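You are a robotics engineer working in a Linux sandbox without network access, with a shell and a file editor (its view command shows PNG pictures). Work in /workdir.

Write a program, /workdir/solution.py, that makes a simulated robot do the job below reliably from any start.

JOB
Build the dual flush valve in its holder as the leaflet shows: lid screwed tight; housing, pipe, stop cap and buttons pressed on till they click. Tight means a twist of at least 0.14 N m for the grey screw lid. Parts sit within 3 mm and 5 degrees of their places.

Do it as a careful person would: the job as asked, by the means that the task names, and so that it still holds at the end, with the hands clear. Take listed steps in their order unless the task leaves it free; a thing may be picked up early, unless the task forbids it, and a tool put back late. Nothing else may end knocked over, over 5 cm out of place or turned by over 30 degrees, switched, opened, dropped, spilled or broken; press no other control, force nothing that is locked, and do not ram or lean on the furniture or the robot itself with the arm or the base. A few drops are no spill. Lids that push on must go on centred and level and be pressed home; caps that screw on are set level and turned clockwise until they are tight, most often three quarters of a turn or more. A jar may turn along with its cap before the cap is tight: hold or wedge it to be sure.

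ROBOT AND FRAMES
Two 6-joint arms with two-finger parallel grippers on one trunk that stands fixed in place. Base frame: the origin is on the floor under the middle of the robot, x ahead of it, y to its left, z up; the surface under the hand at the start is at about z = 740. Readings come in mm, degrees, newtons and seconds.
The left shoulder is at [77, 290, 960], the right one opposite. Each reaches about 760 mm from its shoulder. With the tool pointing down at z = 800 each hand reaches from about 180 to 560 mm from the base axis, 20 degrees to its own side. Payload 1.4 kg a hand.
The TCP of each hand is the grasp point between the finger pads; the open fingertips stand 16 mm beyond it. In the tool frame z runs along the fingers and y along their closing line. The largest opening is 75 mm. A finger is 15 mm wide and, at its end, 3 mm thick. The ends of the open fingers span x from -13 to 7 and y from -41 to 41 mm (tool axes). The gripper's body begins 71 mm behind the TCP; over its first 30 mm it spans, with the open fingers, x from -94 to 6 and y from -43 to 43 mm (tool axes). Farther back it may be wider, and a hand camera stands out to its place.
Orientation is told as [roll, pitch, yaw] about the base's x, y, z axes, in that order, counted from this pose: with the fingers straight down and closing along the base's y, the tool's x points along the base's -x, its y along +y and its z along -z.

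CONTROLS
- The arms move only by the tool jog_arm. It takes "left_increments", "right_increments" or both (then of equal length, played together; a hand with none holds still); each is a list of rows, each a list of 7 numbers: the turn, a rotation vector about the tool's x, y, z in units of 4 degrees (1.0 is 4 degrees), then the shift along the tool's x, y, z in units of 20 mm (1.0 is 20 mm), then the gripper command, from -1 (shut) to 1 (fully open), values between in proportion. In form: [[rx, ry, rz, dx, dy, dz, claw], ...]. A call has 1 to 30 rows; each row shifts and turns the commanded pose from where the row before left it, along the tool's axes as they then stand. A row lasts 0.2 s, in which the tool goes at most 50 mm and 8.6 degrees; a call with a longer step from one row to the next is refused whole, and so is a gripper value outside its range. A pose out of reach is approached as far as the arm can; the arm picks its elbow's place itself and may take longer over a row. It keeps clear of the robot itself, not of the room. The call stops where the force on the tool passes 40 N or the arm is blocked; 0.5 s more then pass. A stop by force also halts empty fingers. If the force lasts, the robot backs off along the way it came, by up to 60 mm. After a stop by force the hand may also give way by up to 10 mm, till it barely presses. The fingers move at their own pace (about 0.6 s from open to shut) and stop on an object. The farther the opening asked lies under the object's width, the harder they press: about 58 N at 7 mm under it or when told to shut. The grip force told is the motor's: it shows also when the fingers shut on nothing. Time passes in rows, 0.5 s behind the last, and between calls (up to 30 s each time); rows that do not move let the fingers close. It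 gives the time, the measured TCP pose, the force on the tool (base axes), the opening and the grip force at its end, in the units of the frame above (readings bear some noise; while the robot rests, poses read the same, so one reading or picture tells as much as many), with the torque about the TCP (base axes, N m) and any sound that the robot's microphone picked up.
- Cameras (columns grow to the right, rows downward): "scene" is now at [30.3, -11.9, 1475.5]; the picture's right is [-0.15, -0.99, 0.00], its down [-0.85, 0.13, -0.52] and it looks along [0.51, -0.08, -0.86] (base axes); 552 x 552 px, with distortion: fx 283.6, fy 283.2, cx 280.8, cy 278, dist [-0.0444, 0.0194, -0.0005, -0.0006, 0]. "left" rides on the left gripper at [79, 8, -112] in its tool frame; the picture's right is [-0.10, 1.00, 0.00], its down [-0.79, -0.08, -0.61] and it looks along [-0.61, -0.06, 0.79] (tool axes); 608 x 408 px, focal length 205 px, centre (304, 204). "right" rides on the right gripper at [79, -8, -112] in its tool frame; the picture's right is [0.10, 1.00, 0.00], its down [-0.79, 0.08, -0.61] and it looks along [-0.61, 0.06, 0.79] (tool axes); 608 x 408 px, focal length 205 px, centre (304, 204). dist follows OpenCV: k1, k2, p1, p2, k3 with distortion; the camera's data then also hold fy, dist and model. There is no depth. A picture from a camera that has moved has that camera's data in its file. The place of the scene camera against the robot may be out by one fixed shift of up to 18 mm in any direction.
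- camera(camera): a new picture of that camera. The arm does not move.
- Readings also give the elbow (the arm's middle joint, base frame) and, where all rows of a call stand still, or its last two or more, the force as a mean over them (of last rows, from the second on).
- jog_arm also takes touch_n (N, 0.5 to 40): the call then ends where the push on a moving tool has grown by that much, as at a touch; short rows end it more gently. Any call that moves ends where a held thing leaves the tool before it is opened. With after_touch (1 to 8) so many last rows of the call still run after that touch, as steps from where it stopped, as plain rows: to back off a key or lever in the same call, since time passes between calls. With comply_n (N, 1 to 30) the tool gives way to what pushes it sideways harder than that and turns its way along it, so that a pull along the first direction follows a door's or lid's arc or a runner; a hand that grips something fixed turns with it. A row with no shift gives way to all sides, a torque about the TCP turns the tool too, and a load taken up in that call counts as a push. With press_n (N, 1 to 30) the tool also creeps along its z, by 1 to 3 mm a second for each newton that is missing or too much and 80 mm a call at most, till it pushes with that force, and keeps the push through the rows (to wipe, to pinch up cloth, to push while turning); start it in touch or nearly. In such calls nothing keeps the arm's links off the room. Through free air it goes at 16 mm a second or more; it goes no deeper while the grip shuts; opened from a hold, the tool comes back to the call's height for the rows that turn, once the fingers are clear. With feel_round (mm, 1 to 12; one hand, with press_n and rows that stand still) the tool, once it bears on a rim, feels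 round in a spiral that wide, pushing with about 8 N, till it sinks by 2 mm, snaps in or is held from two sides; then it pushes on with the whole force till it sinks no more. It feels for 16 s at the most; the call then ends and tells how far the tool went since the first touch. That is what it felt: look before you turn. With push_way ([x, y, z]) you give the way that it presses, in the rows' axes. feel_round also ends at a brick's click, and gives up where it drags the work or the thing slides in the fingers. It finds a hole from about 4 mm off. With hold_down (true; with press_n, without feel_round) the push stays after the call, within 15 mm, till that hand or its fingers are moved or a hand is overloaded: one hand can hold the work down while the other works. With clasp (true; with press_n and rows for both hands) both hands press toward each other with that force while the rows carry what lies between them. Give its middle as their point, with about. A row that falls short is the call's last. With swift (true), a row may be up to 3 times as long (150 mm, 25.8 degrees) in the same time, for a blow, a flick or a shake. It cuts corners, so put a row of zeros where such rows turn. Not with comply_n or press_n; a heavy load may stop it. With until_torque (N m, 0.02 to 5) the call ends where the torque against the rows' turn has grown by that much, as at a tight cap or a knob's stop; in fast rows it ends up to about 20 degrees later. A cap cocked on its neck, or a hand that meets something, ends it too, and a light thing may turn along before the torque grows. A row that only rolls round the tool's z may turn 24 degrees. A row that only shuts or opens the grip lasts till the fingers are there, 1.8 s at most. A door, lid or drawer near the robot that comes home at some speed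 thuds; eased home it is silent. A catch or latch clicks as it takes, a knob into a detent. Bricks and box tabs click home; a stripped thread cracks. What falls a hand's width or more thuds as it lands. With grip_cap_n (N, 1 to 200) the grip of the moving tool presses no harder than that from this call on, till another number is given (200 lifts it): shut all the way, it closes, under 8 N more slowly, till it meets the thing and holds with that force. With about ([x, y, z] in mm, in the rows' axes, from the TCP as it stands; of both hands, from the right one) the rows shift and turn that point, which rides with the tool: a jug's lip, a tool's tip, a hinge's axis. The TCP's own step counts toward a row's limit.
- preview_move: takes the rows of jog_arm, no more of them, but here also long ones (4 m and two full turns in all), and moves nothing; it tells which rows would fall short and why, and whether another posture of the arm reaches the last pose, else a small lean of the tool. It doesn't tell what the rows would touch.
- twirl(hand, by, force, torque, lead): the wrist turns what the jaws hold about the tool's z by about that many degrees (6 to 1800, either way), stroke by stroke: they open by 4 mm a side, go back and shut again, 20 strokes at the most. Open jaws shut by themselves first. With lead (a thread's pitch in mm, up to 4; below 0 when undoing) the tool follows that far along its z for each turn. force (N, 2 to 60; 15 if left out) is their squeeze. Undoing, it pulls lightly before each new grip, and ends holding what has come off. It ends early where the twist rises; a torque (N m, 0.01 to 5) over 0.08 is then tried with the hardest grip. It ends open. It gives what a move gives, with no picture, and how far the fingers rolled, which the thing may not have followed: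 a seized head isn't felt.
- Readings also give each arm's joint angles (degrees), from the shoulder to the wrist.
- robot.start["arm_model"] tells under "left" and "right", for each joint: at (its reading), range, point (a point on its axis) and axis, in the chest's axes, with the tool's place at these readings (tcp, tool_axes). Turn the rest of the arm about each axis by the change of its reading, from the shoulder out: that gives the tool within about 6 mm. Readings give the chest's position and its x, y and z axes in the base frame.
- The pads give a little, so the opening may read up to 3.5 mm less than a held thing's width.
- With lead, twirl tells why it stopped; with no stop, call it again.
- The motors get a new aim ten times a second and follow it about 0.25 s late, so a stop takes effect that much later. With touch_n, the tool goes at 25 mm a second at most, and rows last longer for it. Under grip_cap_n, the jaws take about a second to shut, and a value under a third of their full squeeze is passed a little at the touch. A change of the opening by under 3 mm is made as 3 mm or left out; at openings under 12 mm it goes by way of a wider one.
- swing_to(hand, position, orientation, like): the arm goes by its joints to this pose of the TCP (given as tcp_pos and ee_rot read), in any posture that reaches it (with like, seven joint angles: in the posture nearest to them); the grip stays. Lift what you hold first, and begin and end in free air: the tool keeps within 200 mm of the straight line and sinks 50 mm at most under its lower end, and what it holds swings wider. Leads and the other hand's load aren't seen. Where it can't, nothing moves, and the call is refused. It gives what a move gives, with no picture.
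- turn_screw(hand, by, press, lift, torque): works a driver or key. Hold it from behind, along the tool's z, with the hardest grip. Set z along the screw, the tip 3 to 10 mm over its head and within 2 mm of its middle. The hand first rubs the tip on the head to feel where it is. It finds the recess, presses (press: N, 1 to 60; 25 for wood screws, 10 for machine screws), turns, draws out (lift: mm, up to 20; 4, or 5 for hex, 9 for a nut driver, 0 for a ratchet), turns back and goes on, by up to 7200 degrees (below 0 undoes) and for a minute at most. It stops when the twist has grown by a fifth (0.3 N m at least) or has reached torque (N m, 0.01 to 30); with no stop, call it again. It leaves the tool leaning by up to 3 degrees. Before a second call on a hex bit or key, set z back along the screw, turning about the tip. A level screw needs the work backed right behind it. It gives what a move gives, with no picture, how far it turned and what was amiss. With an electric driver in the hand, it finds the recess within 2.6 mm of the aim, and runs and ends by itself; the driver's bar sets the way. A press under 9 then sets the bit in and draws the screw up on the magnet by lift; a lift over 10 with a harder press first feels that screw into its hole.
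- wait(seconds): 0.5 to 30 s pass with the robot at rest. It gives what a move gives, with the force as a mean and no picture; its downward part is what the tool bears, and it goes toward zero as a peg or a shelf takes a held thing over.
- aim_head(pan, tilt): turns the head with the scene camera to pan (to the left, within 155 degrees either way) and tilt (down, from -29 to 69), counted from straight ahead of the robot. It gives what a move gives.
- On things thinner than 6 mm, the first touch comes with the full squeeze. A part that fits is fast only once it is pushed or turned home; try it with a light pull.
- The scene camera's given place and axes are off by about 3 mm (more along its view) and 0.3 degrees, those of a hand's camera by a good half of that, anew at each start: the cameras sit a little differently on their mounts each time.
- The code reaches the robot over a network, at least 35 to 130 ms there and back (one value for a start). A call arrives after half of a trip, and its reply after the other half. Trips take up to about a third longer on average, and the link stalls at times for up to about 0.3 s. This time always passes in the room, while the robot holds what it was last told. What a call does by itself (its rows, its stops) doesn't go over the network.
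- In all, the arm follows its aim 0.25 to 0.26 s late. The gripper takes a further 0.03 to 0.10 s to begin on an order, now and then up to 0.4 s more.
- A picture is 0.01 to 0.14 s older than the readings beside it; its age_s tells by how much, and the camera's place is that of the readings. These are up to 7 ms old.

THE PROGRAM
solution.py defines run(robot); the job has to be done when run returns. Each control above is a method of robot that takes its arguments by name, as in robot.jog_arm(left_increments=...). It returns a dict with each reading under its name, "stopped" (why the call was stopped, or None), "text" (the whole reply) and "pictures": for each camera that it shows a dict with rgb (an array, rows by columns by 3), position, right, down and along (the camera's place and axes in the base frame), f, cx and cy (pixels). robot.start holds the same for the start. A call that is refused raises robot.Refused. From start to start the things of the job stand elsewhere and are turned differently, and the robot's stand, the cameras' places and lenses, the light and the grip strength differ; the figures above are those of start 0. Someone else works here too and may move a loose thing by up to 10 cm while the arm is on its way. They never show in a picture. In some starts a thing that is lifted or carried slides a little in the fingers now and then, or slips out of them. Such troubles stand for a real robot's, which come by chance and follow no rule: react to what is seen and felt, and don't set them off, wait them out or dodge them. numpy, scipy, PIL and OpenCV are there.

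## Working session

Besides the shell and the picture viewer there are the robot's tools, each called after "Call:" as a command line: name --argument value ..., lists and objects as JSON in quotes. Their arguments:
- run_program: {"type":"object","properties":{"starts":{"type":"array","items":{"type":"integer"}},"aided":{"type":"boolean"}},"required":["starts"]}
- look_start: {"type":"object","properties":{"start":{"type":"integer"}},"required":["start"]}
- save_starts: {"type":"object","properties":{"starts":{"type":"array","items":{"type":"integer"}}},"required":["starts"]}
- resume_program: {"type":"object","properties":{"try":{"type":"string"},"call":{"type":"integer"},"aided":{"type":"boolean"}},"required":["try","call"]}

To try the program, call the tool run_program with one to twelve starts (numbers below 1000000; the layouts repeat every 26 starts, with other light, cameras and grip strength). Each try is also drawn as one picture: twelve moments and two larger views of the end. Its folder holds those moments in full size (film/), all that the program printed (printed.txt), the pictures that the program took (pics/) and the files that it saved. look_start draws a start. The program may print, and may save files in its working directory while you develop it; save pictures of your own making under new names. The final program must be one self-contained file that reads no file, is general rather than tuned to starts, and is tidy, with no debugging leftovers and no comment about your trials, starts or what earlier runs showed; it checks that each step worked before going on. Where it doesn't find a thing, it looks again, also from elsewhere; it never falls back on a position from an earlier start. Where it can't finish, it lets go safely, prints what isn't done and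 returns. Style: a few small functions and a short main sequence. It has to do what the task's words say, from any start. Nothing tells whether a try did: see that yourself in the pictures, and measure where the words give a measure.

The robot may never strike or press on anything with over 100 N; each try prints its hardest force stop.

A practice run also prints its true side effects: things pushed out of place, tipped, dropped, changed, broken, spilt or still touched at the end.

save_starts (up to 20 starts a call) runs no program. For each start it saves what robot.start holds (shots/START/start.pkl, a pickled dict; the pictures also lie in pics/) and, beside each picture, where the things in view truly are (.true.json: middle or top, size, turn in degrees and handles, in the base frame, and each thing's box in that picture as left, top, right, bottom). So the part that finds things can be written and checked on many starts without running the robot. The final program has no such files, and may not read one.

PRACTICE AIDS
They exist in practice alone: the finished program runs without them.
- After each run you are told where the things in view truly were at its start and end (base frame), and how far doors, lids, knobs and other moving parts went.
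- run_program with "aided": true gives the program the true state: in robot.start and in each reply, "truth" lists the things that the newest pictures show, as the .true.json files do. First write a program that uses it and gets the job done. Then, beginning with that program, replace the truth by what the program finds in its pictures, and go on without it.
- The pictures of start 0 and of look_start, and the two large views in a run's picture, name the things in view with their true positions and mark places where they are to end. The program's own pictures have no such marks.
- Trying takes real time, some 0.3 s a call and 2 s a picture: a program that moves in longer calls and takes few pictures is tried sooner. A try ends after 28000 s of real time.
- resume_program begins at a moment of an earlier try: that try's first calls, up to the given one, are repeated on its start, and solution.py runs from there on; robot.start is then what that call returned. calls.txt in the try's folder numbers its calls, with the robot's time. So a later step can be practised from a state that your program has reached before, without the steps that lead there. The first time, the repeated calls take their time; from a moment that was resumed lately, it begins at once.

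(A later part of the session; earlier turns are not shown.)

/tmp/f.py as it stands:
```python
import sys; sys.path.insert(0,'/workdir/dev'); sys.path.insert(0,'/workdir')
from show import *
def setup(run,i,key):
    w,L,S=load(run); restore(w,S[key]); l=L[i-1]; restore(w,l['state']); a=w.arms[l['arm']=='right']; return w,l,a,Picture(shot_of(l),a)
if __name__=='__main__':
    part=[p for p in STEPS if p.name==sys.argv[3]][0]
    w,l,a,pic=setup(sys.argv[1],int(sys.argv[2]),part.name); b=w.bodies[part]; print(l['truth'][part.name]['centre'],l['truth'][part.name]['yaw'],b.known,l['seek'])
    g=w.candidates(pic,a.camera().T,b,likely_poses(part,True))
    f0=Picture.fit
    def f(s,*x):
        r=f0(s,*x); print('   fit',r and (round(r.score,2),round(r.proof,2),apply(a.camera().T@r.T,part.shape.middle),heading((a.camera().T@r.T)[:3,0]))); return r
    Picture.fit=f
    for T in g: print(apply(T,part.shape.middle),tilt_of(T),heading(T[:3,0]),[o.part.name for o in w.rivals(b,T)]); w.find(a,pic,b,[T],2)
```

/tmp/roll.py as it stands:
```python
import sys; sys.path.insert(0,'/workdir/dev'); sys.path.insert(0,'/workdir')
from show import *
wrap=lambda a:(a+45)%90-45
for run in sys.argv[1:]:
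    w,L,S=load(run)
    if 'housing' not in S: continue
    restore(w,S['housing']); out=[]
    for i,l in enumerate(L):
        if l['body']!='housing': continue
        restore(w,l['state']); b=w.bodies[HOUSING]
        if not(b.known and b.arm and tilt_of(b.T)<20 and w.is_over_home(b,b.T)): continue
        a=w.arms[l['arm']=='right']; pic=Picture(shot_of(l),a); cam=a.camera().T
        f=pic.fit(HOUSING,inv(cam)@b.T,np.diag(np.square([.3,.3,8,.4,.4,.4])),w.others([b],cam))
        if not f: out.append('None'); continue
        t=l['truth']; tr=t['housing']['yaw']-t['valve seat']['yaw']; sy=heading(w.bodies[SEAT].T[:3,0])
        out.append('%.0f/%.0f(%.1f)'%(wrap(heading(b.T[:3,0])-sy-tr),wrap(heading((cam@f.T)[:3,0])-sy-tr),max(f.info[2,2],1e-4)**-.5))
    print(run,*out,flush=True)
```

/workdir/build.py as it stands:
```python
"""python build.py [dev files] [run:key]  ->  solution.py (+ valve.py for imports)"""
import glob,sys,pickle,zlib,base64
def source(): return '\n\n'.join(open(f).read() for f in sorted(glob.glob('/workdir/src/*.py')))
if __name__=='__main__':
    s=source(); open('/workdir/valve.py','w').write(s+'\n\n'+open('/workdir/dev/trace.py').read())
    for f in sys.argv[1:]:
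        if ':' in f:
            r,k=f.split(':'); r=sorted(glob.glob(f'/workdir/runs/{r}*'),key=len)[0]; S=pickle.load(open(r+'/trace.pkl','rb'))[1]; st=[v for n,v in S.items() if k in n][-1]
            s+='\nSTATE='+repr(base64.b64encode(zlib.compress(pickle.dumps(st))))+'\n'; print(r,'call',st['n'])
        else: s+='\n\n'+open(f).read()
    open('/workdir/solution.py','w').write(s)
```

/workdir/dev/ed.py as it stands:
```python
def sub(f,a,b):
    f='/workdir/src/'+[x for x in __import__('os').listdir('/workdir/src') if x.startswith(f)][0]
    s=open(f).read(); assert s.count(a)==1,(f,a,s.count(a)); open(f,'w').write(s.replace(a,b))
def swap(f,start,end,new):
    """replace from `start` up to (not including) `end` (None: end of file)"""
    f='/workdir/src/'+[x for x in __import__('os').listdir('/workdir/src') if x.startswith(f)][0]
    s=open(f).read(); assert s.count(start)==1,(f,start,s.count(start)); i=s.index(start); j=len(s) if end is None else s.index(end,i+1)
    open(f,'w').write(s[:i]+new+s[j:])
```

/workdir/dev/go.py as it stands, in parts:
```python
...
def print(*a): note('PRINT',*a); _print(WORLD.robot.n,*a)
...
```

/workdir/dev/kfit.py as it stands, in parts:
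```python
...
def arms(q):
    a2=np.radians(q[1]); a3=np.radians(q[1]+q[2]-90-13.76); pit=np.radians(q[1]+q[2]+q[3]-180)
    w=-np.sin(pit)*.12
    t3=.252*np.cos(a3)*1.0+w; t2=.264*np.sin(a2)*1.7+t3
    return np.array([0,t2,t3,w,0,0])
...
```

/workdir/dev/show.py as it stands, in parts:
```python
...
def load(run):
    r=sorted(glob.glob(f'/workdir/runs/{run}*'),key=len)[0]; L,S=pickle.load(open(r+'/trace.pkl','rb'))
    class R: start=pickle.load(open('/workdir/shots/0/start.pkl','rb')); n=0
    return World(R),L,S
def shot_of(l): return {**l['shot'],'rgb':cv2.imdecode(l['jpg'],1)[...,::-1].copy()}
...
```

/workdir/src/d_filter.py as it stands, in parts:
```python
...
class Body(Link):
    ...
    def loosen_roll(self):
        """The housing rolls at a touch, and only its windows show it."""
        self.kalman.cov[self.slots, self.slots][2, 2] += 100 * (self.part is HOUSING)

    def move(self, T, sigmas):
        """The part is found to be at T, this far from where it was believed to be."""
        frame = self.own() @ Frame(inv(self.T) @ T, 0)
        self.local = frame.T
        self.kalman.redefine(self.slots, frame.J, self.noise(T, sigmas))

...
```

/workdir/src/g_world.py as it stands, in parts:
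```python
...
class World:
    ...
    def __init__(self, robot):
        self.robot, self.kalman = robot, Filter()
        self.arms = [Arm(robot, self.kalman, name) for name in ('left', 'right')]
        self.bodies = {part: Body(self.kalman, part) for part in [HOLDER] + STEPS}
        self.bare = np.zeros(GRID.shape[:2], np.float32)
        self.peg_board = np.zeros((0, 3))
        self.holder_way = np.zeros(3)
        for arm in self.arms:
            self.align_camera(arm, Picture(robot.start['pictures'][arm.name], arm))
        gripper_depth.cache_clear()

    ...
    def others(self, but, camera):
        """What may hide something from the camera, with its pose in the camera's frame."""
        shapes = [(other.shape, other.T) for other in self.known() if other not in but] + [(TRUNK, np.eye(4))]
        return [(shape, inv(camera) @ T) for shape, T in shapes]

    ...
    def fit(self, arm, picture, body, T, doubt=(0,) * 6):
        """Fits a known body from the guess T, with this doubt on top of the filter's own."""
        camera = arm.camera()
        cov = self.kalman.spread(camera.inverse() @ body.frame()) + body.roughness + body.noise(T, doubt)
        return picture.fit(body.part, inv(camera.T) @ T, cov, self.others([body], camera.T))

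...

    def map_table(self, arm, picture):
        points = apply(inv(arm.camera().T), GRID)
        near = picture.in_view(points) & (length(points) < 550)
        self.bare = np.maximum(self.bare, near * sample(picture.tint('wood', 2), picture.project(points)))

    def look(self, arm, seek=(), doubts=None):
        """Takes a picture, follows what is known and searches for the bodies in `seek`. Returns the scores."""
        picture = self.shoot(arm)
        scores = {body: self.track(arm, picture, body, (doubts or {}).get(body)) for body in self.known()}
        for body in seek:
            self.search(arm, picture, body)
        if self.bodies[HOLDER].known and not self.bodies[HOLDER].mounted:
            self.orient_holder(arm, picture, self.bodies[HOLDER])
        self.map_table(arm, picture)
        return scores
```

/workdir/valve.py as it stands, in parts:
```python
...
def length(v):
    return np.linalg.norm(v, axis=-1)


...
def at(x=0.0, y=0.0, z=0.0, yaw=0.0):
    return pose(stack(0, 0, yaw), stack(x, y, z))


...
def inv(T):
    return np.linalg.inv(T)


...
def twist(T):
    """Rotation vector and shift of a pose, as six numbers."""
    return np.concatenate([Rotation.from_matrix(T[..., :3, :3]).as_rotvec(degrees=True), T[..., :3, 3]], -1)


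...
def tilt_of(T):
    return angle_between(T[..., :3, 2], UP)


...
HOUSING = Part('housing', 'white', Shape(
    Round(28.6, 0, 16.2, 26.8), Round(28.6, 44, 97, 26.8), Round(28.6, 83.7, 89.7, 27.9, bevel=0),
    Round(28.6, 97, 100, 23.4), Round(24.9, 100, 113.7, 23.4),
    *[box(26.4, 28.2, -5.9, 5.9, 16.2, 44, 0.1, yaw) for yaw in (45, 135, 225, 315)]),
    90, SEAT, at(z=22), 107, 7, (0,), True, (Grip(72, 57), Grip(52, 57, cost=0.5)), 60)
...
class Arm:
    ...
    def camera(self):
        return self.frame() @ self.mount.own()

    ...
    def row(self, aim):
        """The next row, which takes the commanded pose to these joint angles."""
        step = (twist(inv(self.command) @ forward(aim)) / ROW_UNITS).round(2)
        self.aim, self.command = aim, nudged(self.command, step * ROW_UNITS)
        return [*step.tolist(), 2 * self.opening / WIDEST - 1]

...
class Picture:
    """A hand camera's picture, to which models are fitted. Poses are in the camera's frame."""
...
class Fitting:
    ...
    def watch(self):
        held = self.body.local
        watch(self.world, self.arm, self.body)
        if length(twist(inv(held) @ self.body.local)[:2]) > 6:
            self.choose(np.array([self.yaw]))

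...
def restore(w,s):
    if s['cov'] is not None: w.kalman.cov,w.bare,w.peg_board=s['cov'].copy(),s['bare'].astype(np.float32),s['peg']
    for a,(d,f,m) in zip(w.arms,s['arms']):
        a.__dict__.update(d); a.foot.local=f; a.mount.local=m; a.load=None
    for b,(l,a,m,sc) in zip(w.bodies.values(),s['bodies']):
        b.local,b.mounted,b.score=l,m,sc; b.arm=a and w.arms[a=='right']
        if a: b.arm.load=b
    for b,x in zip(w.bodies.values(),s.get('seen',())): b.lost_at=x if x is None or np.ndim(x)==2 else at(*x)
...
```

```bash
cd /workdir && cat > /tmp/yaws.py <<'E'
import sys,pickle,glob; import numpy as np
sys.path.insert(0,'/workdir')
for d in sorted(glob.glob('/workdir/runs/034_*')+glob.glob('/workdir/runs/039_*')+glob.glob('/workdir/runs/042_*')):
    L,S=pickle.load(open(d+'/trace.pkl','rb')); t=L[-1]['truth']
    if 'large button' not in t or t['large button']['centre'][2]<880: continue
    hy=-90 if abs(t['valve seat']['yaw']+90)<20 else -135
    on=[l['truth']['screw lid']['yaw'] for l in L if l['body']=='screw lid' and 'screw lid' in l['truth'] and 890<l['truth']['screw lid']['centre'][2]<894]
    print(d[-12:],'seat',t['valve seat']['yaw'],'hous',t['housing']['yaw'],'lid on',on[-1:] ,'lid',t['screw lid']['yaw'],t['screw lid']['centre'][2],'btn',t['small button']['yaw'],t['large button']['yaw'], 'lid-seat',t['screw lid']['yaw']-t['valve seat']['yaw'])
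E
python /tmp/yaws.py; python - <<'E'
import json
for t in json.load(open('/workdir/shots/0/pics/000_scene.true.json'))[:4]: print(t)
E
```

```text
/034_start55 seat -90.0 hous 90.0 lid on [-91.0] lid -91.0 886.0 btn -89.0 -92.0 lid-seat -1.0
/034_start69 seat -135.0 hous 136.0 lid on [-135.0] lid -135.0 886.0 btn -134.0 -133.0 lid-seat 0.0
/034_start70 seat -91.0 hous 180.0 lid on [-89.0] lid -90.0 886.0 btn -89.0 -88.0 lid-seat 1.0
/034_start71 seat -91.0 hous -68.0 lid on [-91.0] lid -92.0 886.0 btn -94.0 -92.0 lid-seat -1.0
/034_start72 seat -91.0 hous 89.0 lid on [-90.0] lid -91.0 886.0 btn -92.0 -91.0 lid-seat 0.0
/034_start73 seat -90.0 hous 0.0 lid on [-89.0] lid -90.0 886.0 btn -90.0 -89.0 lid-seat 0.0
/034_start74 seat -91.0 hous 89.0 lid on [-89.0] lid -91.0 886.0 btn -92.0 -91.0 lid-seat 0.0
/034_start75 seat -91.0 hous 89.0 lid on [-89.0] lid -90.0 886.0 btn -93.0 -90.0 lid-seat 1.0
/034_start76 seat -91.0 hous 89.0 lid on [-89.0] lid -90.0 886.0 btn -90.0 -90.0 lid-seat 1.0
/034_start77 seat -91.0 hous 89.0 lid on [-89.0] lid -91.0 886.0 btn -90.0 -90.0 lid-seat 0.0
/034_start82 seat -91.0 hous 89.0 lid on [-89.0] lid -90.0 886.0 btn -90.0 -91.0 lid-seat 1.0
/034_start94 seat -91.0 hous 178.0 lid on [-89.0] lid -91.0 886.0 btn -90.0 -90.0 lid-seat 0.0
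039_start100 seat -90.0 hous 89.0 lid on [-90.0] lid -90.0 886.0 btn -90.0 -89.0 lid-seat 0.0
039_start101 seat -91.0 hous -180.0 lid on [-88.0] lid -89.0 886.0 btn -91.0 -89.0 lid-seat 2.0
039_start102 seat -91.0 hous 89.0 lid on [-90.0] lid -90.0 886.0 btn -91.0 -90.0 lid-seat 1.0
039_start103 seat -91.0 hous 89.0 lid on [-89.0] lid -90.0 886.0 btn -93.0 -92.0 lid-seat 1.0
039_start104 seat -91.0 hous 179.0 lid on [-90.0] lid -91.0 886.0 btn -89.0 -90.0 lid-seat 0.0
039_start105 seat -91.0 hous 180.0 lid on [-89.0] lid -90.0 886.0 btn -90.0 -89.0 lid-seat 1.0
039_start106 seat -91.0 hous -91.0 lid on [-89.0] lid -90.0 886.0 btn -90.0 -90.0 lid-seat 1.0
039_start107 seat -91.0 hous 88.0 lid on [-91.0] lid -92.0 886.0 btn -91.0 -92.0 lid-seat -1.0
039_start108 seat -91.0 hous 89.0 lid on [-88.0] lid -88.0 886.0 btn -89.0 -88.0 lid-seat 3.0
039_start110 seat -91.0 hous 89.0 lid on [-90.0] lid -91.0 886.0 btn -91.0 -89.0 lid-seat 0.0
039_start111 seat -90.0 hous 90.0 lid on [-90.0] lid -90.0 886.0 btn -88.0 -90.0 lid-seat 0.0
042_start112 seat -91.0 hous 88.0 lid on [-92.0] lid -93.0 886.0 btn -94.0 -91.0 lid-seat -2.0
042_start113 seat -91.0 hous 89.0 lid on [-89.0] lid -90.0 886.0 btn -90.0 -92.0 lid-seat 1.0
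042_start114 seat -91.0 hous -91.0 lid on [-89.0] lid -90.0 886.0 btn -90.0 -91.0 lid-seat 1.0
042_start115 seat -90.0 hous 89.0 lid on [-90.0] lid -90.0 886.0 btn -90.0 -91.0 lid-seat 0.0
042_start116 seat -91.0 hous -96.0 lid on [-93.0] lid -93.0 886.0 btn -94.0 -93.0 lid-seat -2.0
042_start117 seat -90.0 hous 90.0 lid on [-89.0] lid -89.0 886.0 btn -88.0 -90.0 lid-seat 1.0
042_start118 seat -91.0 hous 89.0 lid on [-90.0] lid -89.0 886.0 btn -90.0 -89.0 lid-seat 2.0
042_start120 seat -91.0 hous 179.0 lid on [-88.0] lid -89.0 886.0 btn -89.0 -88.0 lid-seat 2.0
042_start121 seat -135.0 hous 136.0 lid on [-134.0] lid -134.0 886.0 btn -133.0 -134.0 lid-seat 1.0
042_start122 seat -91.0 hous -180.0 lid on [-90.0] lid -91.0 886.0 btn -90.0 -90.0 lid-seat 0.0
042_start123 seat -89.0 hous -89.0 lid on [-90.0] lid -89.0 886.0 btn -90.0 -87.0 lid-seat 0.0Traceback (most recent call last):
  File "<stdin>", line 2, in <module>
KeyError: slice(None, 4, None)
```

```bash
cd /workdir && python /tmp/roll.py 034_start71 034_start72 034_start55; grep -n "housing" runs/034_start71/trace.txt | cut -c1-170 | head -70
```

```text
034_start71 -23/-23(1.3) -23/-30(1.2) -24/-30(1.3) -24/-24(1.4) -24/-30(1.3) -24/-25(1.4)
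034_start72 -0/1(0.8) 0/-0(0.8) 0/1(0.8) 0/2(0.8) 0/1(0.8) 0/-0(0.8) -0/1(0.8) -0/0(0.7) -0/-0(0.8) -0/-0(0.8) 0/1(0.8) -1/-1(0.7) -1/-0(0.7) -1/-1(0.8) -1/-1(0.8) 0/0(0.7)
034_start55 -2/-0(0.8) -1/0(0.8) -1/1(0.8) -1/1(0.8) -1/0(0.8) 0/1(0.8) 1/1(0.8)
1:20 p10 [('holder', 0.86), ('valve sea', 0.8, [-2.0, 5.0, -1.0]), ('seal wash', 0.96, [9.0, 8.0, 0.0]), ('lift tube', 0.87, [9.0, 4.0, -1.0]), ('blue floa', 1.02, [7.0, 
109:227 p65 == state housing
110:227 p65 plan housing right tilt 45 [ 0.   0.  80.8] False
111:230 p66    look housing 0.78 base 0.86 gap 73 err [3.  7.1 0.3] true [509.0, 54.0, 768.0] 90 151.00
112:233 p67    look housing 0.78 base 0.91 gap 73 err [3.2 7.  0.3] true [509.0, 54.0, 768.0] 90 151.00
113:237 p68    look housing 0.69 base 0.92 gap 73 JUMP 10.43 err [2.7 7.3 1.1] true [513.0, 62.0, 769.0] 90 62.00
115:241 p69    look housing 0.65 base 0.85 gap 56 JUMP 3.99 err [ 3.7  6.2 -1.7] true [512.0, 62.0, 809.0] 93 67.00
116:243 p70    look housing 0.65 base None gap 56 off [ -0.8  -4.2 120.3] err [ 5.7  8.1 -1.3] true [396.0, -155.0, 949.0] 1 -68.00
118:246 p71    look housing 0.67 base None gap 56 off [  0.6  -0.5 111.5] err [ 5.2  8.1 -1.1] true [397.0, -153.0, 940.0] 1 -67.00
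121:249 p72    look housing 0.73 base 0.82 gap 56 JUMP 4.09 off [ 1.9 -3.6 12.1] err [ 6.   4.6 -0.5] true [397.0, -153.0, 840.0] 1 -66.00
123:254 p73    look housing 0.74 base 0.82 gap 56 off [ 1.1 -0.2  8.8] err [5.9 4.2 0.2] true [397.0, -149.0, 836.0] 0 -66.00
125:259 p74    look housing 0.73 base 0.82 gap 56 off [ 1.1  0.4 10.4] err [ 6.   4.6 -0.2] true [397.0, -149.0, 838.0] 1 -66.00
128:262 p75    look housing 0.76 base 0.86 gap 56 off [-0.  -0.8  1.7] err [5.8 4.  0.2] true [396.0, -150.0, 829.0] 1 -66.00
132:268 p76    look housing 0.67 base 0.86 gap 66 off [ 0.1 -0.4  0.3] err [ 5.   5.  -0.2] true [397.0, -150.0, 828.0] 0 -66.00
133:270 p77    look housing 0.79 base None gap 66 off [ 0.1 -0.1  0.4] err [ 5.   5.2 -0.2] true [397.0, -150.0, 828.0] 0 -66.00
```

```bash
cd /workdir && cat > /tmp/y2.py <<'E'
import sys; sys.path.insert(0,'/workdir/dev'); sys.path.insert(0,'/workdir'); sys.path.insert(0,'/tmp')
from f import *
run=sys.argv[1]
w,L,S=load(run); restore(w,S['housing'])
for i,l in enumerate(L):
    if l['body']!='housing': continue
    restore(w,l['state']); a=w.arms[l['arm']=='right']; pic=Picture(shot_of(l),a); b=w.bodies[HOUSING]
    if not b.known: continue
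    cam=a.camera().T; row=[]
    for yaw in (-45,-30,-15,0,15,30):
        T=b.T@at(yaw=yaw); f=pic.fit(HOUSING,inv(cam)@T,np.diag(np.square([.3,.3,6,.4,.4,.4])),w.others([b],cam)); row.append(f and '%d@%d'%(round(f.score*100),twist(inv(b.T)@cam@f.T)[2]))
    print(i+1,'held' if b.arm else '    ',round(tilt_of(b.T)),*row)
E
python /tmp/y2.py 034_start71 > /tmp/r1.txt & python /tmp/y2.py 042_start121; wait; echo; cat /tmp/r1.txt
```

```text
82      90 67@-40 66@-26 68@-14 75@0 68@13 69@30
83      90 61@-45 64@-27 62@-14 70@-1 64@12 64@26
84      90 63@-45 67@-27 63@-14 69@-1 62@16 65@26
85 held 90 58@-45 61@-26 59@-13 63@0 60@13 60@25
86 held 1 55@-45 60@-23 60@-22 63@-1 61@0 57@25
87 held 0 53@-44 58@-24 57@-23 59@0 59@4 56@25
88 held 1 52@-38 53@-36 51@-15 52@0 53@15 51@31
89 held 0 59@-39 57@-29 56@-13 59@0 58@16 57@26
90 held 2 54@-39 52@-29 53@-13 55@3 55@15 53@27
91      2 53@-45 54@-30 54@-14 55@-1 52@14 53@29
92      2 70@-45 72@-30 71@-15 66@0 67@14 68@29

66      90 62@-45 61@-28 68@-12 76@0 67@18 69@24
67      90 60@-46 61@-28 67@-13 77@0 68@24 67@25
68      90 68@-46 64@-35 67@-10 72@-3 77@18 78@19
69 held 93 51@-43 45@-32 47@-10 51@0 56@19 57@19
70 held 2 58@-44 49@-29 57@-12 63@0 70@21 70@21
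71 held 0 63@-41 61@-30 57@-19 64@-1 73@22 73@22
72 held 1 74@-41 70@-31 71@-15 74@0 79@22 78@23
73 held 0 75@-41 72@-32 71@-14 74@0 79@23 80@23
74 held 0 74@-41 70@-32 72@-14 74@-5 78@23 79@23
75 held 0 77@-41 76@-40 74@-13 75@0 82@23 82@23
76      0 66@-41 63@-33 64@-13 67@0 74@23 73@23
77      0 77@-44 77@-29 77@-14 77@0 78@15 77@30
```

```bash
cd /workdir && PYTHONPATH=dev python - <<'E'
from ed import *
sub('g','''        self.holder_way = np.zeros(3)
''','''        self.holder_way, self.window_ways = np.zeros(3), np.zeros(4)
''')
sub('g','''    def map_table(self''','''    def orient_housing(self, arm, picture, housing):
        """The windows of the held housing show but faintly, so the evidence for each other roll is summed."""
        guesses = housing.T @ at(yaw=np.array([0, -23, 23, 45]))
        fits = [self.fit(arm, picture, housing, T) for T in guesses]
        if all(fits):
            self.window_ways = (self.window_ways + [fit.score - fits[0].score for fit in fits]).clip(0)
        if self.window_ways.max() > 0.1:
            housing.move(guesses[self.window_ways.argmax()], np.zeros(6))
            housing.loosen_roll()
            self.window_ways[:] = 0

    def map_table(self''')
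sub('g','''        self.map_table(arm, picture)
        return''','''        if self.bodies[HOUSING].arm is arm:
            self.orient_housing(arm, picture, self.bodies[HOUSING])
        self.map_table(arm, picture)
        return''')
sub('j','''        if length(twist(inv(held) @ self.body.local)[:2]) > 6:
            self.choose''','''        if length(twist(inv(held) @ self.body.local)[:3]) > 6:
            self.choose''')
E
python build.py; cat > /tmp/roll2.py <<'E'
import sys; sys.path.insert(0,'/workdir/dev'); sys.path.insert(0,'/workdir')
from show import *
for run in sys.argv[1:]:
    w,L,S=load(run)
    if 'housing' not in S: continue
    restore(w,S['housing']); out=[]
    for i,l in enumerate(L):
        if l['body']!='housing': continue
        restore(w,l['state']); b=w.bodies[HOUSING]
        if not(b.known and b.arm): continue
        w.kalman.cov[:]=0; w.kalman.cov[b.slots,b.slots]=np.diag(np.square([.3,.3,.8,.4,.4,.4]))
        a=w.arms[l['arm']=='right']; pic=Picture(shot_of(l),a); T=b.T
        w.orient_housing(a,pic,b); r=twist(inv(T)@b.T)[2]
        out.append('%d'%(100*w.window_ways.max()) if abs(r)<1 else 'MOVE%d'%r)
    print(run,*out,flush=True)
E
ls runs | grep -E '^(034|039|042)' | head -18 | xargs python /tmp/roll2.py > /tmp/r1.txt 2>&1 &
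ls runs | grep -E '^(034|039|042)' | tail -18 | xargs python /tmp/roll2.py > /tmp/r2.txt 2>&1; wait; cat /tmp/r1.txt /tmp/r2.txt
```

```text
034_start55 0 0 0 0 0 0 0 0 0 0
034_start69 0 0 0 0 1 0 0
034_start70 0 0 0 0 0 0
034_start71 MOVE22 7 MOVE22 4 MOVE23 4 MOVE23
034_start72 0 0 0 0 0 0 0 0 0 0 0 0 0 0 0 0 0
034_start73 0 0 0 0 0 0 0 0
034_start74 0 0 0 0 0 0 0 0
034_start75 0 0 0 0 0 0 0 0 0
034_start76 0 0 0 0 0 0 0 0 0 0 0 0 0
034_start77 0 0 0 0 0 0 0 0 0
034_start82 0 0 0 0 0 0 0 0
034_start94 0 0 0 0 0 0 0 0 0
039_start100 0 0 0 0 0 0 0 0 0 0 0 0 0 0 0 0 0 0 0 0 0 0 0 0 0 0 0 0 0 0 0 0 0 0
039_start101 0 0 0 0 0 0 0 0 0
039_start102 0 0 0 0 0 0 0 0
039_start103 0 0 0 0 0 0 0 0
039_start104 0 0 0 0 0 0
039_start105 0 0 0 0 0 0 0 0 0
039_start106 0 0 0 0 0 0 0 0 0
039_start107 0 0 0 0 0 0 0 0
039_start108 0 0 0 0 0 0 0 0
039_start109 0 0 0 0 0 0 0 0
039_start110 0 0 0 0 0 0 0 0 0 0
039_start111 0 0 0 0 0 0
042_start112 0 0 0 0 0 0 0 0 0 0 0
042_start113 0 0 0 0 0 0 0 0 0 0 0 0
042_start114 0 0 0 0 0 0 0 0 0 0 0
042_start115 0 0 0 0 0 0 0 0
042_start116 0 0 0 0 0 0 0 0 0 0
042_start117 0 0 0 0 0 0 0 0 0
042_start118 0 0 0 0 0 0 0 0
042_start119 0
042_start120 0 0 0 0 0 0 0 0 0 0 0 0
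042_start121 0 0 0 0 0 0
042_start122 0 0 0 0 0 0 0
042_start123 0 0 0 0 0 0 0
```

```bash
cd /workdir && cat src/a_geometry.py src/c_kinematics.py
```

```text
"""Builds the dual flush valve in its holder, step by step as on the leaflet.

Units are mm, degrees and newtons; a pose is a 4x4 matrix. Models of the parts are fitted to the edges in the
hand cameras' pictures, and one Kalman filter keeps the parts' poses together with the arms' calibration.
"""
from contextlib import suppress
from dataclasses import dataclass
from functools import cached_property, lru_cache

import cv2
import numpy as np
from scipy.linalg import block_diag
from scipy.spatial import cKDTree
from scipy.spatial.transform import Rotation

TABLE = 740.0
UP = np.array([0.0, 0.0, 1.0])
RAD = np.pi / 180


class Trouble(Exception):
    """A step did not work as it should."""


# ---------------------------------------------------------------- poses

def length(v):
    return np.linalg.norm(v, axis=-1)


def unit(v):
    return v / np.maximum(length(v)[..., None], 1e-9)


def stack(*columns):
    return np.stack(np.broadcast_arrays(*columns), -1).astype(float)


def skew(v):
    return np.cross(np.eye(3), np.asarray(v, float)[..., None, :])


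def pose(turn=(0, 0, 0), shift=(0, 0, 0)):
    """Pose, or array of poses, from a rotation vector and a shift."""
    turn = np.radians(turn)
    angle, K = length(turn)[..., None, None], skew(unit(turn))
    T = np.zeros(np.broadcast_shapes(turn.shape, np.shape(shift))[:-1] + (4, 4))
    T[..., :3, :3] = np.eye(3) + np.sin(angle) * K + (1 - np.cos(angle)) * K @ K
    T[..., :3, 3], T[..., 3, 3] = shift, 1
    return T


def at(x=0.0, y=0.0, z=0.0, yaw=0.0):
    return pose(stack(0, 0, yaw), stack(x, y, z))


def pitched(angle):
    return pose(stack(0, angle, 0))


def turned(T, yaw, point):
    """T turned about the upright line through the point."""
    return at(*point, yaw) @ at(*-point) @ T


def inv(T):
    return np.linalg.inv(T)


def apply(T, points):
    shift = T[..., :3, 3] if points.ndim == 1 else T[..., None, :3, 3]
    return points @ T[..., :3, :3].swapaxes(-1, -2) + shift


def twist(T):
    """Rotation vector and shift of a pose, as six numbers."""
    return np.concatenate([Rotation.from_matrix(T[..., :3, :3]).as_rotvec(degrees=True), T[..., :3, 3]], -1)


def nudged(T, step):
    return T @ pose(step[..., :3], step[..., 3:])


def adjoint(T):
    """Matrix that tells a small twist of a frame as the twist of the frame T that is fixed to it."""
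    R = T[:3, :3].T
    return np.block([[R, np.zeros((3, 3))], [-RAD * R @ skew(T[:3, 3]), R]])


def between(a, b, step):
    """Poses on the straight way from a to b, about `step` mm or a third as many degrees apart."""
    move = twist(inv(a) @ b)
    count = int(max(length(move[3:]), 3 * length(move[:3])) / step) + 1
    return nudged(a, np.arange(1, count + 1)[:, None] / count * move)


def heading(v):
    return np.degrees(np.arctan2(v[..., 1], v[..., 0]))


def angle_between(a, b):
    return np.degrees(np.arccos(np.clip((unit(a) * unit(b)).sum(-1), -1, 1)))


def tilt_of(T):
    return angle_between(T[..., :3, 2], UP)


# ---------------------------------------------------------------- solids

def spaced(span, step=2.5):
    count = max(2, int(span / step + 0.6))
    return (np.arange(count)[:, None] + 0.5) / count


def edge_rows(points, along, face_a, face_b, bevel):
    """Edge samples as rows of point, tangent, the two faces' normals and the edge's radius."""
    return np.c_[np.hstack(np.broadcast_arrays(points, along, face_a, face_b)), np.full(len(points), bevel)]


def slab(z, dz, z0, z1):
    a, b = (z0 - z) / (dz + 1e-12), (z1 - z) / (dz + 1e-12)
    return np.maximum(np.minimum(a, b), 0), np.minimum(np.maximum(a, b), 1)


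class Round:
    """Upright cylinder, with a bore if `hole` is given."""

    def __init__(self, radius, z0, z1, hole=0.0, x=0.0, y=0.0, bevel=0.4):
        self.radius, self.z0, self.z1, self.hole, self.bevel = radius, z0, z1, hole, bevel
        self.centre = np.array([x, y, 0.0])

    def edges(self):
        rows = []
        for radius, side, bevel in ((self.radius, 1, self.bevel), (self.hole, -1, 0.4)):
            if radius > 0:
                a = 2 * np.pi * spaced(max(2 * np.pi * radius, 35))
                out = np.c_[np.cos(a), np.sin(a), 0 * a]
                for z, up in ((self.z0, -1), (self.z1, 1)):
                    core = self.centre + out * (radius - side * bevel) + UP * (z - up * bevel)
                    rows.append(edge_rows(core, np.cross(UP, out), side * out, up * UP, bevel))
        return np.vstack(rows)

    def limbs(self, eye):
        """The two lines where the wall turns away from the eye."""
        d = eye - self.centre
        middle, half = np.arctan2(d[1], d[0]), np.arccos(min(1, self.radius / max(length(d[:2]), 1e-6)))
        height = self.z1 - self.z0 - 2 * self.bevel
        if height < 3 or half == 0:
            return np.zeros((0, 13))
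        line = self.centre + UP * (self.z0 + self.bevel + height * spaced(height))
        outs = [np.array([np.cos(a), np.sin(a), 0]) for a in (middle - half, middle + half)]
        return np.vstack([edge_rows(line + out * self.radius, UP, out + unit(d), out - unit(d), 0) for out in outs])

    def hides(self, p, d, slack):
        """Which segments from p to p + d pass through the solid, shrunk by slack."""
        p = p - self.centre
        lo, hi = slab(p[:, 2], d[:, 2], self.z0 + slack, self.z1 - slack)
        a, b = (d[:, :2] ** 2).sum(1) + 1e-9, (p[:, :2] * d[:, :2]).sum(1)
        miss = (p[:, :2] ** 2).sum(1) - b * b / a
        half = np.sqrt(np.maximum((self.radius - slack) ** 2 - miss, 0) / a)
        lo, hi = np.maximum(lo, -b / a - half), np.minimum(hi, -b / a + half)
        if not self.hole:
            return lo < hi
        half = np.sqrt(np.maximum((self.hole + slack) ** 2 - miss, 0) / a)
        return (lo < hi) & ((lo < -b / a - half) | (hi > -b / a + half))

    def sideways(self, p):
        r = length((p - self.centre)[..., :2])
        return np.maximum(r - self.radius, self.hole - r if self.hole else -1e3)


class Prism:
    """Upright prism over a convex outline that is listed anticlockwise."""

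    def __init__(self, outline, z0, z1, bevel=0.4):
        self.corners = np.c_[np.array(outline, float), np.zeros(len(outline))]
        self.sides = np.roll(self.corners, -1, 0) - self.corners
        self.normals = unit(np.cross(self.sides, UP))
        self.offsets = (self.normals * self.corners).sum(1)
        self.z0, self.z1, self.bevel = z0, z1, bevel

    def edges(self):
        rows, b = [], self.bevel
        for corner, side, out, before in zip(self.corners, self.sides, self.normals, np.roll(self.normals, 1, 0)):
            line = corner + side * spaced(length(side)) - b * out
            rows += [edge_rows(line + UP * (z - up * b), unit(side), out, up * UP, b)
                     for z, up in ((self.z0, -1), (self.z1, 1))]
            if out @ before < 0.8:
                z = self.z0 + (self.z1 - self.z0) * spaced(self.z1 - self.z0)
                rows.append(edge_rows(corner - b * (out + before) / (1 + out @ before) + UP * z, UP, out, before, b))
        return np.vstack(rows)

    def limbs(self, eye):
        return np.zeros((0, 13))

    def hides(self, p, d, slack):
        lo, hi = slab(p[:, 2], d[:, 2], self.z0 + slack, self.z1 - slack)
        rate = d @ self.normals.T + 1e-12
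        cut = (self.offsets - slack - p @ self.normals.T) / rate
        return np.maximum(lo, np.where(rate < 0, cut, 0).max(1)) < np.minimum(hi, np.where(rate > 0, cut, 1).min(1))

    def sideways(self, p):
        return (p @ self.normals.T - self.offsets).max(-1)


def box(x0, x1, y0, y1, z0, z1, bevel=0.4, yaw=0):
    corners = np.array([(x0, y0, 0), (x1, y0, 0), (x1, y1, 0), (x0, y1, 0)], float)
    return Prism(apply(at(yaw=yaw), corners)[:, :2], z0, z1, bevel)


def segment(radius, chord, z0, z1):
    """The piece of a disc that lies beyond x = chord."""
    a = np.arccos(chord / radius) * np.linspace(-1, 1, 14)
    return Prism(radius * np.c_[np.cos(a), np.sin(a)], z0, z1)


class Shape:
    """A union of solids."""

    def __init__(self, *solids):
        self.solids = solids
        rows = np.vstack([s.edges() for s in solids])
        self.rows = rows[~self.seams(rows)]
        self.low, self.high = self.rows[:, :3].min(0) - 1, self.rows[:, :3].max(0) + 1
        self.middle = (self.low + self.high) / 2
        self.reach = length(self.rows[:, :3] - self.middle).max() + 1
        self.size = np.median(self.high - self.low) / 2

    def distance(self, p):
        return np.min([np.maximum(s.sideways(p), np.maximum(s.z0 - p[..., 2], p[..., 2] - s.z1))
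                       for s in self.solids], axis=0)

    def seams(self, rows):
        """Which edges don't show, as another solid carries a face on. Those with no bevel are painted, and do."""
        a, b, bevel = rows[:, 6:9], rows[:, 9:12], rows[:, 12:]
        corner = rows[:, :3] + bevel * (a + b)
        flush = [(self.distance(corner + 0.8 * on - 0.6 * out) < 0) & (self.distance(corner + 0.8 * on + 0.6 * out) > 0)
                 for on, out in ((a, b), (b, a))]
        return np.any(flush, axis=0) & (bevel[:, 0] > 0)

    @cached_property
    def cloud(self):
        """Points just under the surface, about 4 mm apart, in random order."""
        count = int(np.prod(self.high - self.low).clip(4e4, 3e5))
        points = np.random.default_rng(0).uniform(self.low, self.high, (count, 3))
        points = points[np.abs(self.distance(points) + 0.4) < 0.4]
        return points[np.sort(np.unique((points // 4).astype(int), axis=0, return_index=True)[1])]

    def hides(self, p, eye, slack=0.3):
        """Which points the shape hides from the eye."""
        d = eye - p
        t = np.clip(((self.middle - p) * d).sum(1) / (d * d).sum(1), 0, 1)
        near = np.flatnonzero(length(p + t[:, None] * d - self.middle) < self.reach - min(slack, 0))
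        hidden = np.zeros(len(p), bool)
        for solid in self.solids if len(near) else ():
            hidden[near] |= solid.hides(p[near], d[near], slack)
        return hidden

    def outline(self, eye):
        """Edge points seen from the eye, their normals across the line of sight, and which lie on the silhouette."""
        rows = np.vstack([self.rows] + [s.limbs(eye) for s in self.solids])
        p, along, a, b, bevel = rows[:, :3], rows[:, 3:6], rows[:, 6:9], rows[:, 9:12], rows[:, 12:]
        sight = unit(eye - p)
        facing = ((a * sight).sum(1) > 0).astype(int) + ((b * sight).sum(1) > 0)
        across = np.cross(along, sight)
        normal = unit(across) * np.sign((across * (a + b)).sum(1, keepdims=True) + 1e-9)
        p = p + bevel * np.where(facing[:, None] == 1, normal, unit(a + b))
        seen = (facing > 0) & (length(across) > 0.25)
        seen[seen] = ~self.hides((p + 0.6 * bevel * unit(a + b))[seen], eye)
        p, normal = p[seen], normal[seen]
        return p, normal, ~self.hides(2 * p - eye + 0.9 * normal, eye, 0)
# ---------------------------------------------------------------- arm and gripper

JOINT_AXES = np.eye(3)[[2, 1, 1, 1, 0, 2]]
LINKS = [np.eye(4), at(x=20), at(z=264) @ pitched(-90), at(245, 0, 60) @ pitched(-90), at(z=-74), np.eye(4)]
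WRIST_TO_TOOL = at(-44, 0, -166.3) @ pitched(180)
LOWEST = np.array([-125, -86, 19, -87, -87, -117])
HIGHEST = np.array([125, 116, 160, 87, 87, 117])
STIFFNESS = np.array([80, 80, 80, 10, 10, 10]) * 1000 * RAD  # N mm for each degree
WIDEST = 75.0

# The gripper in slices along the tool's z: its least x, its greatest x and half its width or a finger's thickness.
SLICES, BACKS, FRONTS, THICKNESS = np.array([
    (-240, -80, -10, 34), (-180, -79, -11, 34), (-130, -77, -12, 34), (-86, -76, -12, 34), (-85, -92, 2, 46),
    (-72, -95, 7, 24), (-50, -96, 7, 23), (-42, -70, 7, 18), (-30, -51, 7, 13), (-10, -30, 6.5, 6.5), (0, -20, 6, 4.5),
    (16, -6, 4.5, 2.5)]).T
TRUNK = Shape(box(-100, 166, -442, 442, 700, 859), *[Round(70, 700, 1080, x=60, y=y) for y in (-300, 300)])
CAMERA_BODY = np.array([86.0, 0.0, -121.0])
PAD = np.array([-2.0, 0.0, 10.0])  # the middle of the finger pads
FINGERTIP = np.array([(4.5, 0, 16), (-6, 0, 16), (-20, 0, 0)])


class FingerOutline:
    """The outline of the two fingers as their camera sees it: up the pad's far edge and down the finger's back."""

    CORNERS = np.array([(-44.3, 2.2, -28.2), (-19.3, 0.1, -3.2), (-5.3, -0.1, 12.8), (10.1, -0.6, 12.8),
                        (6.7, 5.4, -3.2), (7.2, 6.7, -13.2), (7.7, 14.4, -33.2), (7.7, 21.2, -49.2)])
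    cloud = np.zeros((0, 3))

    def __init__(self, gap):
        finger = self.CORNERS + [0, gap / 2, 0]
        sides = [*zip(finger, finger[1:]), *zip(finger[1:] * [1, -1, 1], finger * [1, -1, 1])]
        self.rows = np.vstack([stack(*(a + (b - a) * spaced(length(b - a))).T, *(b - a)) for a, b in sides])

    def outline(self, eye):
        points, along = self.rows[:, :3], self.rows[:, 3:]
        return points, unit(np.cross(along, eye - points)), np.ones(len(points), bool)


def lifted(T, height):
    """A tool's pose drawn back upwards, but square to the fingers' closing line."""
    closing = T[..., :3, 1]
    return pose(shift=np.asarray(height)[..., None] * unit(UP - closing * closing[..., 2:])) @ T


def joint_frames(q):
    """Poses of the six joints and of the tool, from the foot of the arm."""
    frames, T = [], np.eye(4)
    for i, link in enumerate(LINKS):
        T = T @ link @ pose(q[..., i, None] * JOINT_AXES[i])
        frames.append(T)
    return frames + [T @ WRIST_TO_TOOL]


def forward(q):
    return joint_frames(q)[-1]


def jacobian(q):
    """Twist of the tool, in its own axes, for a degree of each joint."""
    *frames, tool = joint_frames(q)
    return np.column_stack([adjoint(inv(T) @ tool)[:, :3] @ axis for T, axis in zip(frames, JOINT_AXES)])


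def inverse(T):
    """Joint angles for tool poses. Beyond reach, the elbow's angle goes on falling by a degree for each mm."""
    wrist = T @ inv(WRIST_TO_TOOL)
    azimuth = heading(wrist[..., :3, 3])
    W = at(yaw=-azimuth) @ wrist
    pitch = np.arctan2(W[..., 0, 2], W[..., 2, 2])
    lean, roll = -np.arcsin(W[..., 1, 2].clip(-1, 1)), np.arctan2(W[..., 1, 0], W[..., 1, 1])
    r, z = W[..., 0, 3] - 20 + 74 * np.sin(pitch), W[..., 2, 3] + 74 * np.cos(pitch)
    span, upper, lower = np.hypot(r, z), 264, np.hypot(245, 60)
    bend = np.arccos(((span ** 2 - upper ** 2 - lower ** 2) / (2 * upper * lower)).clip(-1, 1))
    shoulder = np.arctan2(r, z) - np.arctan2(lower * np.sin(bend), upper + lower * np.cos(bend))
    elbow = bend + np.arctan2(60, 245) - RAD * np.maximum(span - upper - lower, 0)
    return stack(azimuth, *np.degrees([shoulder, elbow, pitch + np.pi - shoulder - elbow, lean, roll]))


def leeway(q):
    """Degrees to the nearest joint limit; those of a nearly straight elbow count for less."""
    return np.minimum((q - LOWEST) / [1, 1, 3, 1, 1, 1], HIGHEST - q).min(-1)


def gripper_distance(p, gap):
    """Distance from the gripper, roughly, of points in the tool's frame."""
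    x, y, z = p[..., 0], np.abs(p[..., 1]), p[..., 2]
    outer = np.interp(z, SLICES, THICKNESS + gap / 2 * (SLICES > -80))
    across = np.maximum(y - outer, np.minimum(gap / 2 - y, z + 57))
    along = np.maximum(x - np.interp(z, SLICES, FRONTS), 0.7 * (np.interp(z, SLICES, BACKS) - x))
    return np.maximum(np.maximum(across, along), np.maximum(z - 16, -240 - z))


def hand_distance(p, gap, side):
    """The same for the gripper together with its camera and the camera's stalk."""
    p = p - [0, 8 * side, 0]
    stalk = np.maximum(np.hypot(p[..., 1], p[..., 2] + 116) - 8, np.abs(p[..., 0] - 35) - 50)
    return np.minimum(gripper_distance(p + [0, 8 * side, 0], gap), np.minimum(stalk, length(p - CAMERA_BODY) - 19))


def hand_corners(gap):
    """The hand's outermost points."""
    y = THICKNESS + gap / 2 * (SLICES > -80)
    corners = [stack(x, side * y, SLICES) for x in (BACKS, (BACKS + FRONTS) / 2, FRONTS) for side in (-1, 1)]
    return np.vstack(corners + [CAMERA_BODY + [(x, y, z) for x, z in ((2.5, 16.5), (17, -2.5)) for y in (-20, 20)]])
```

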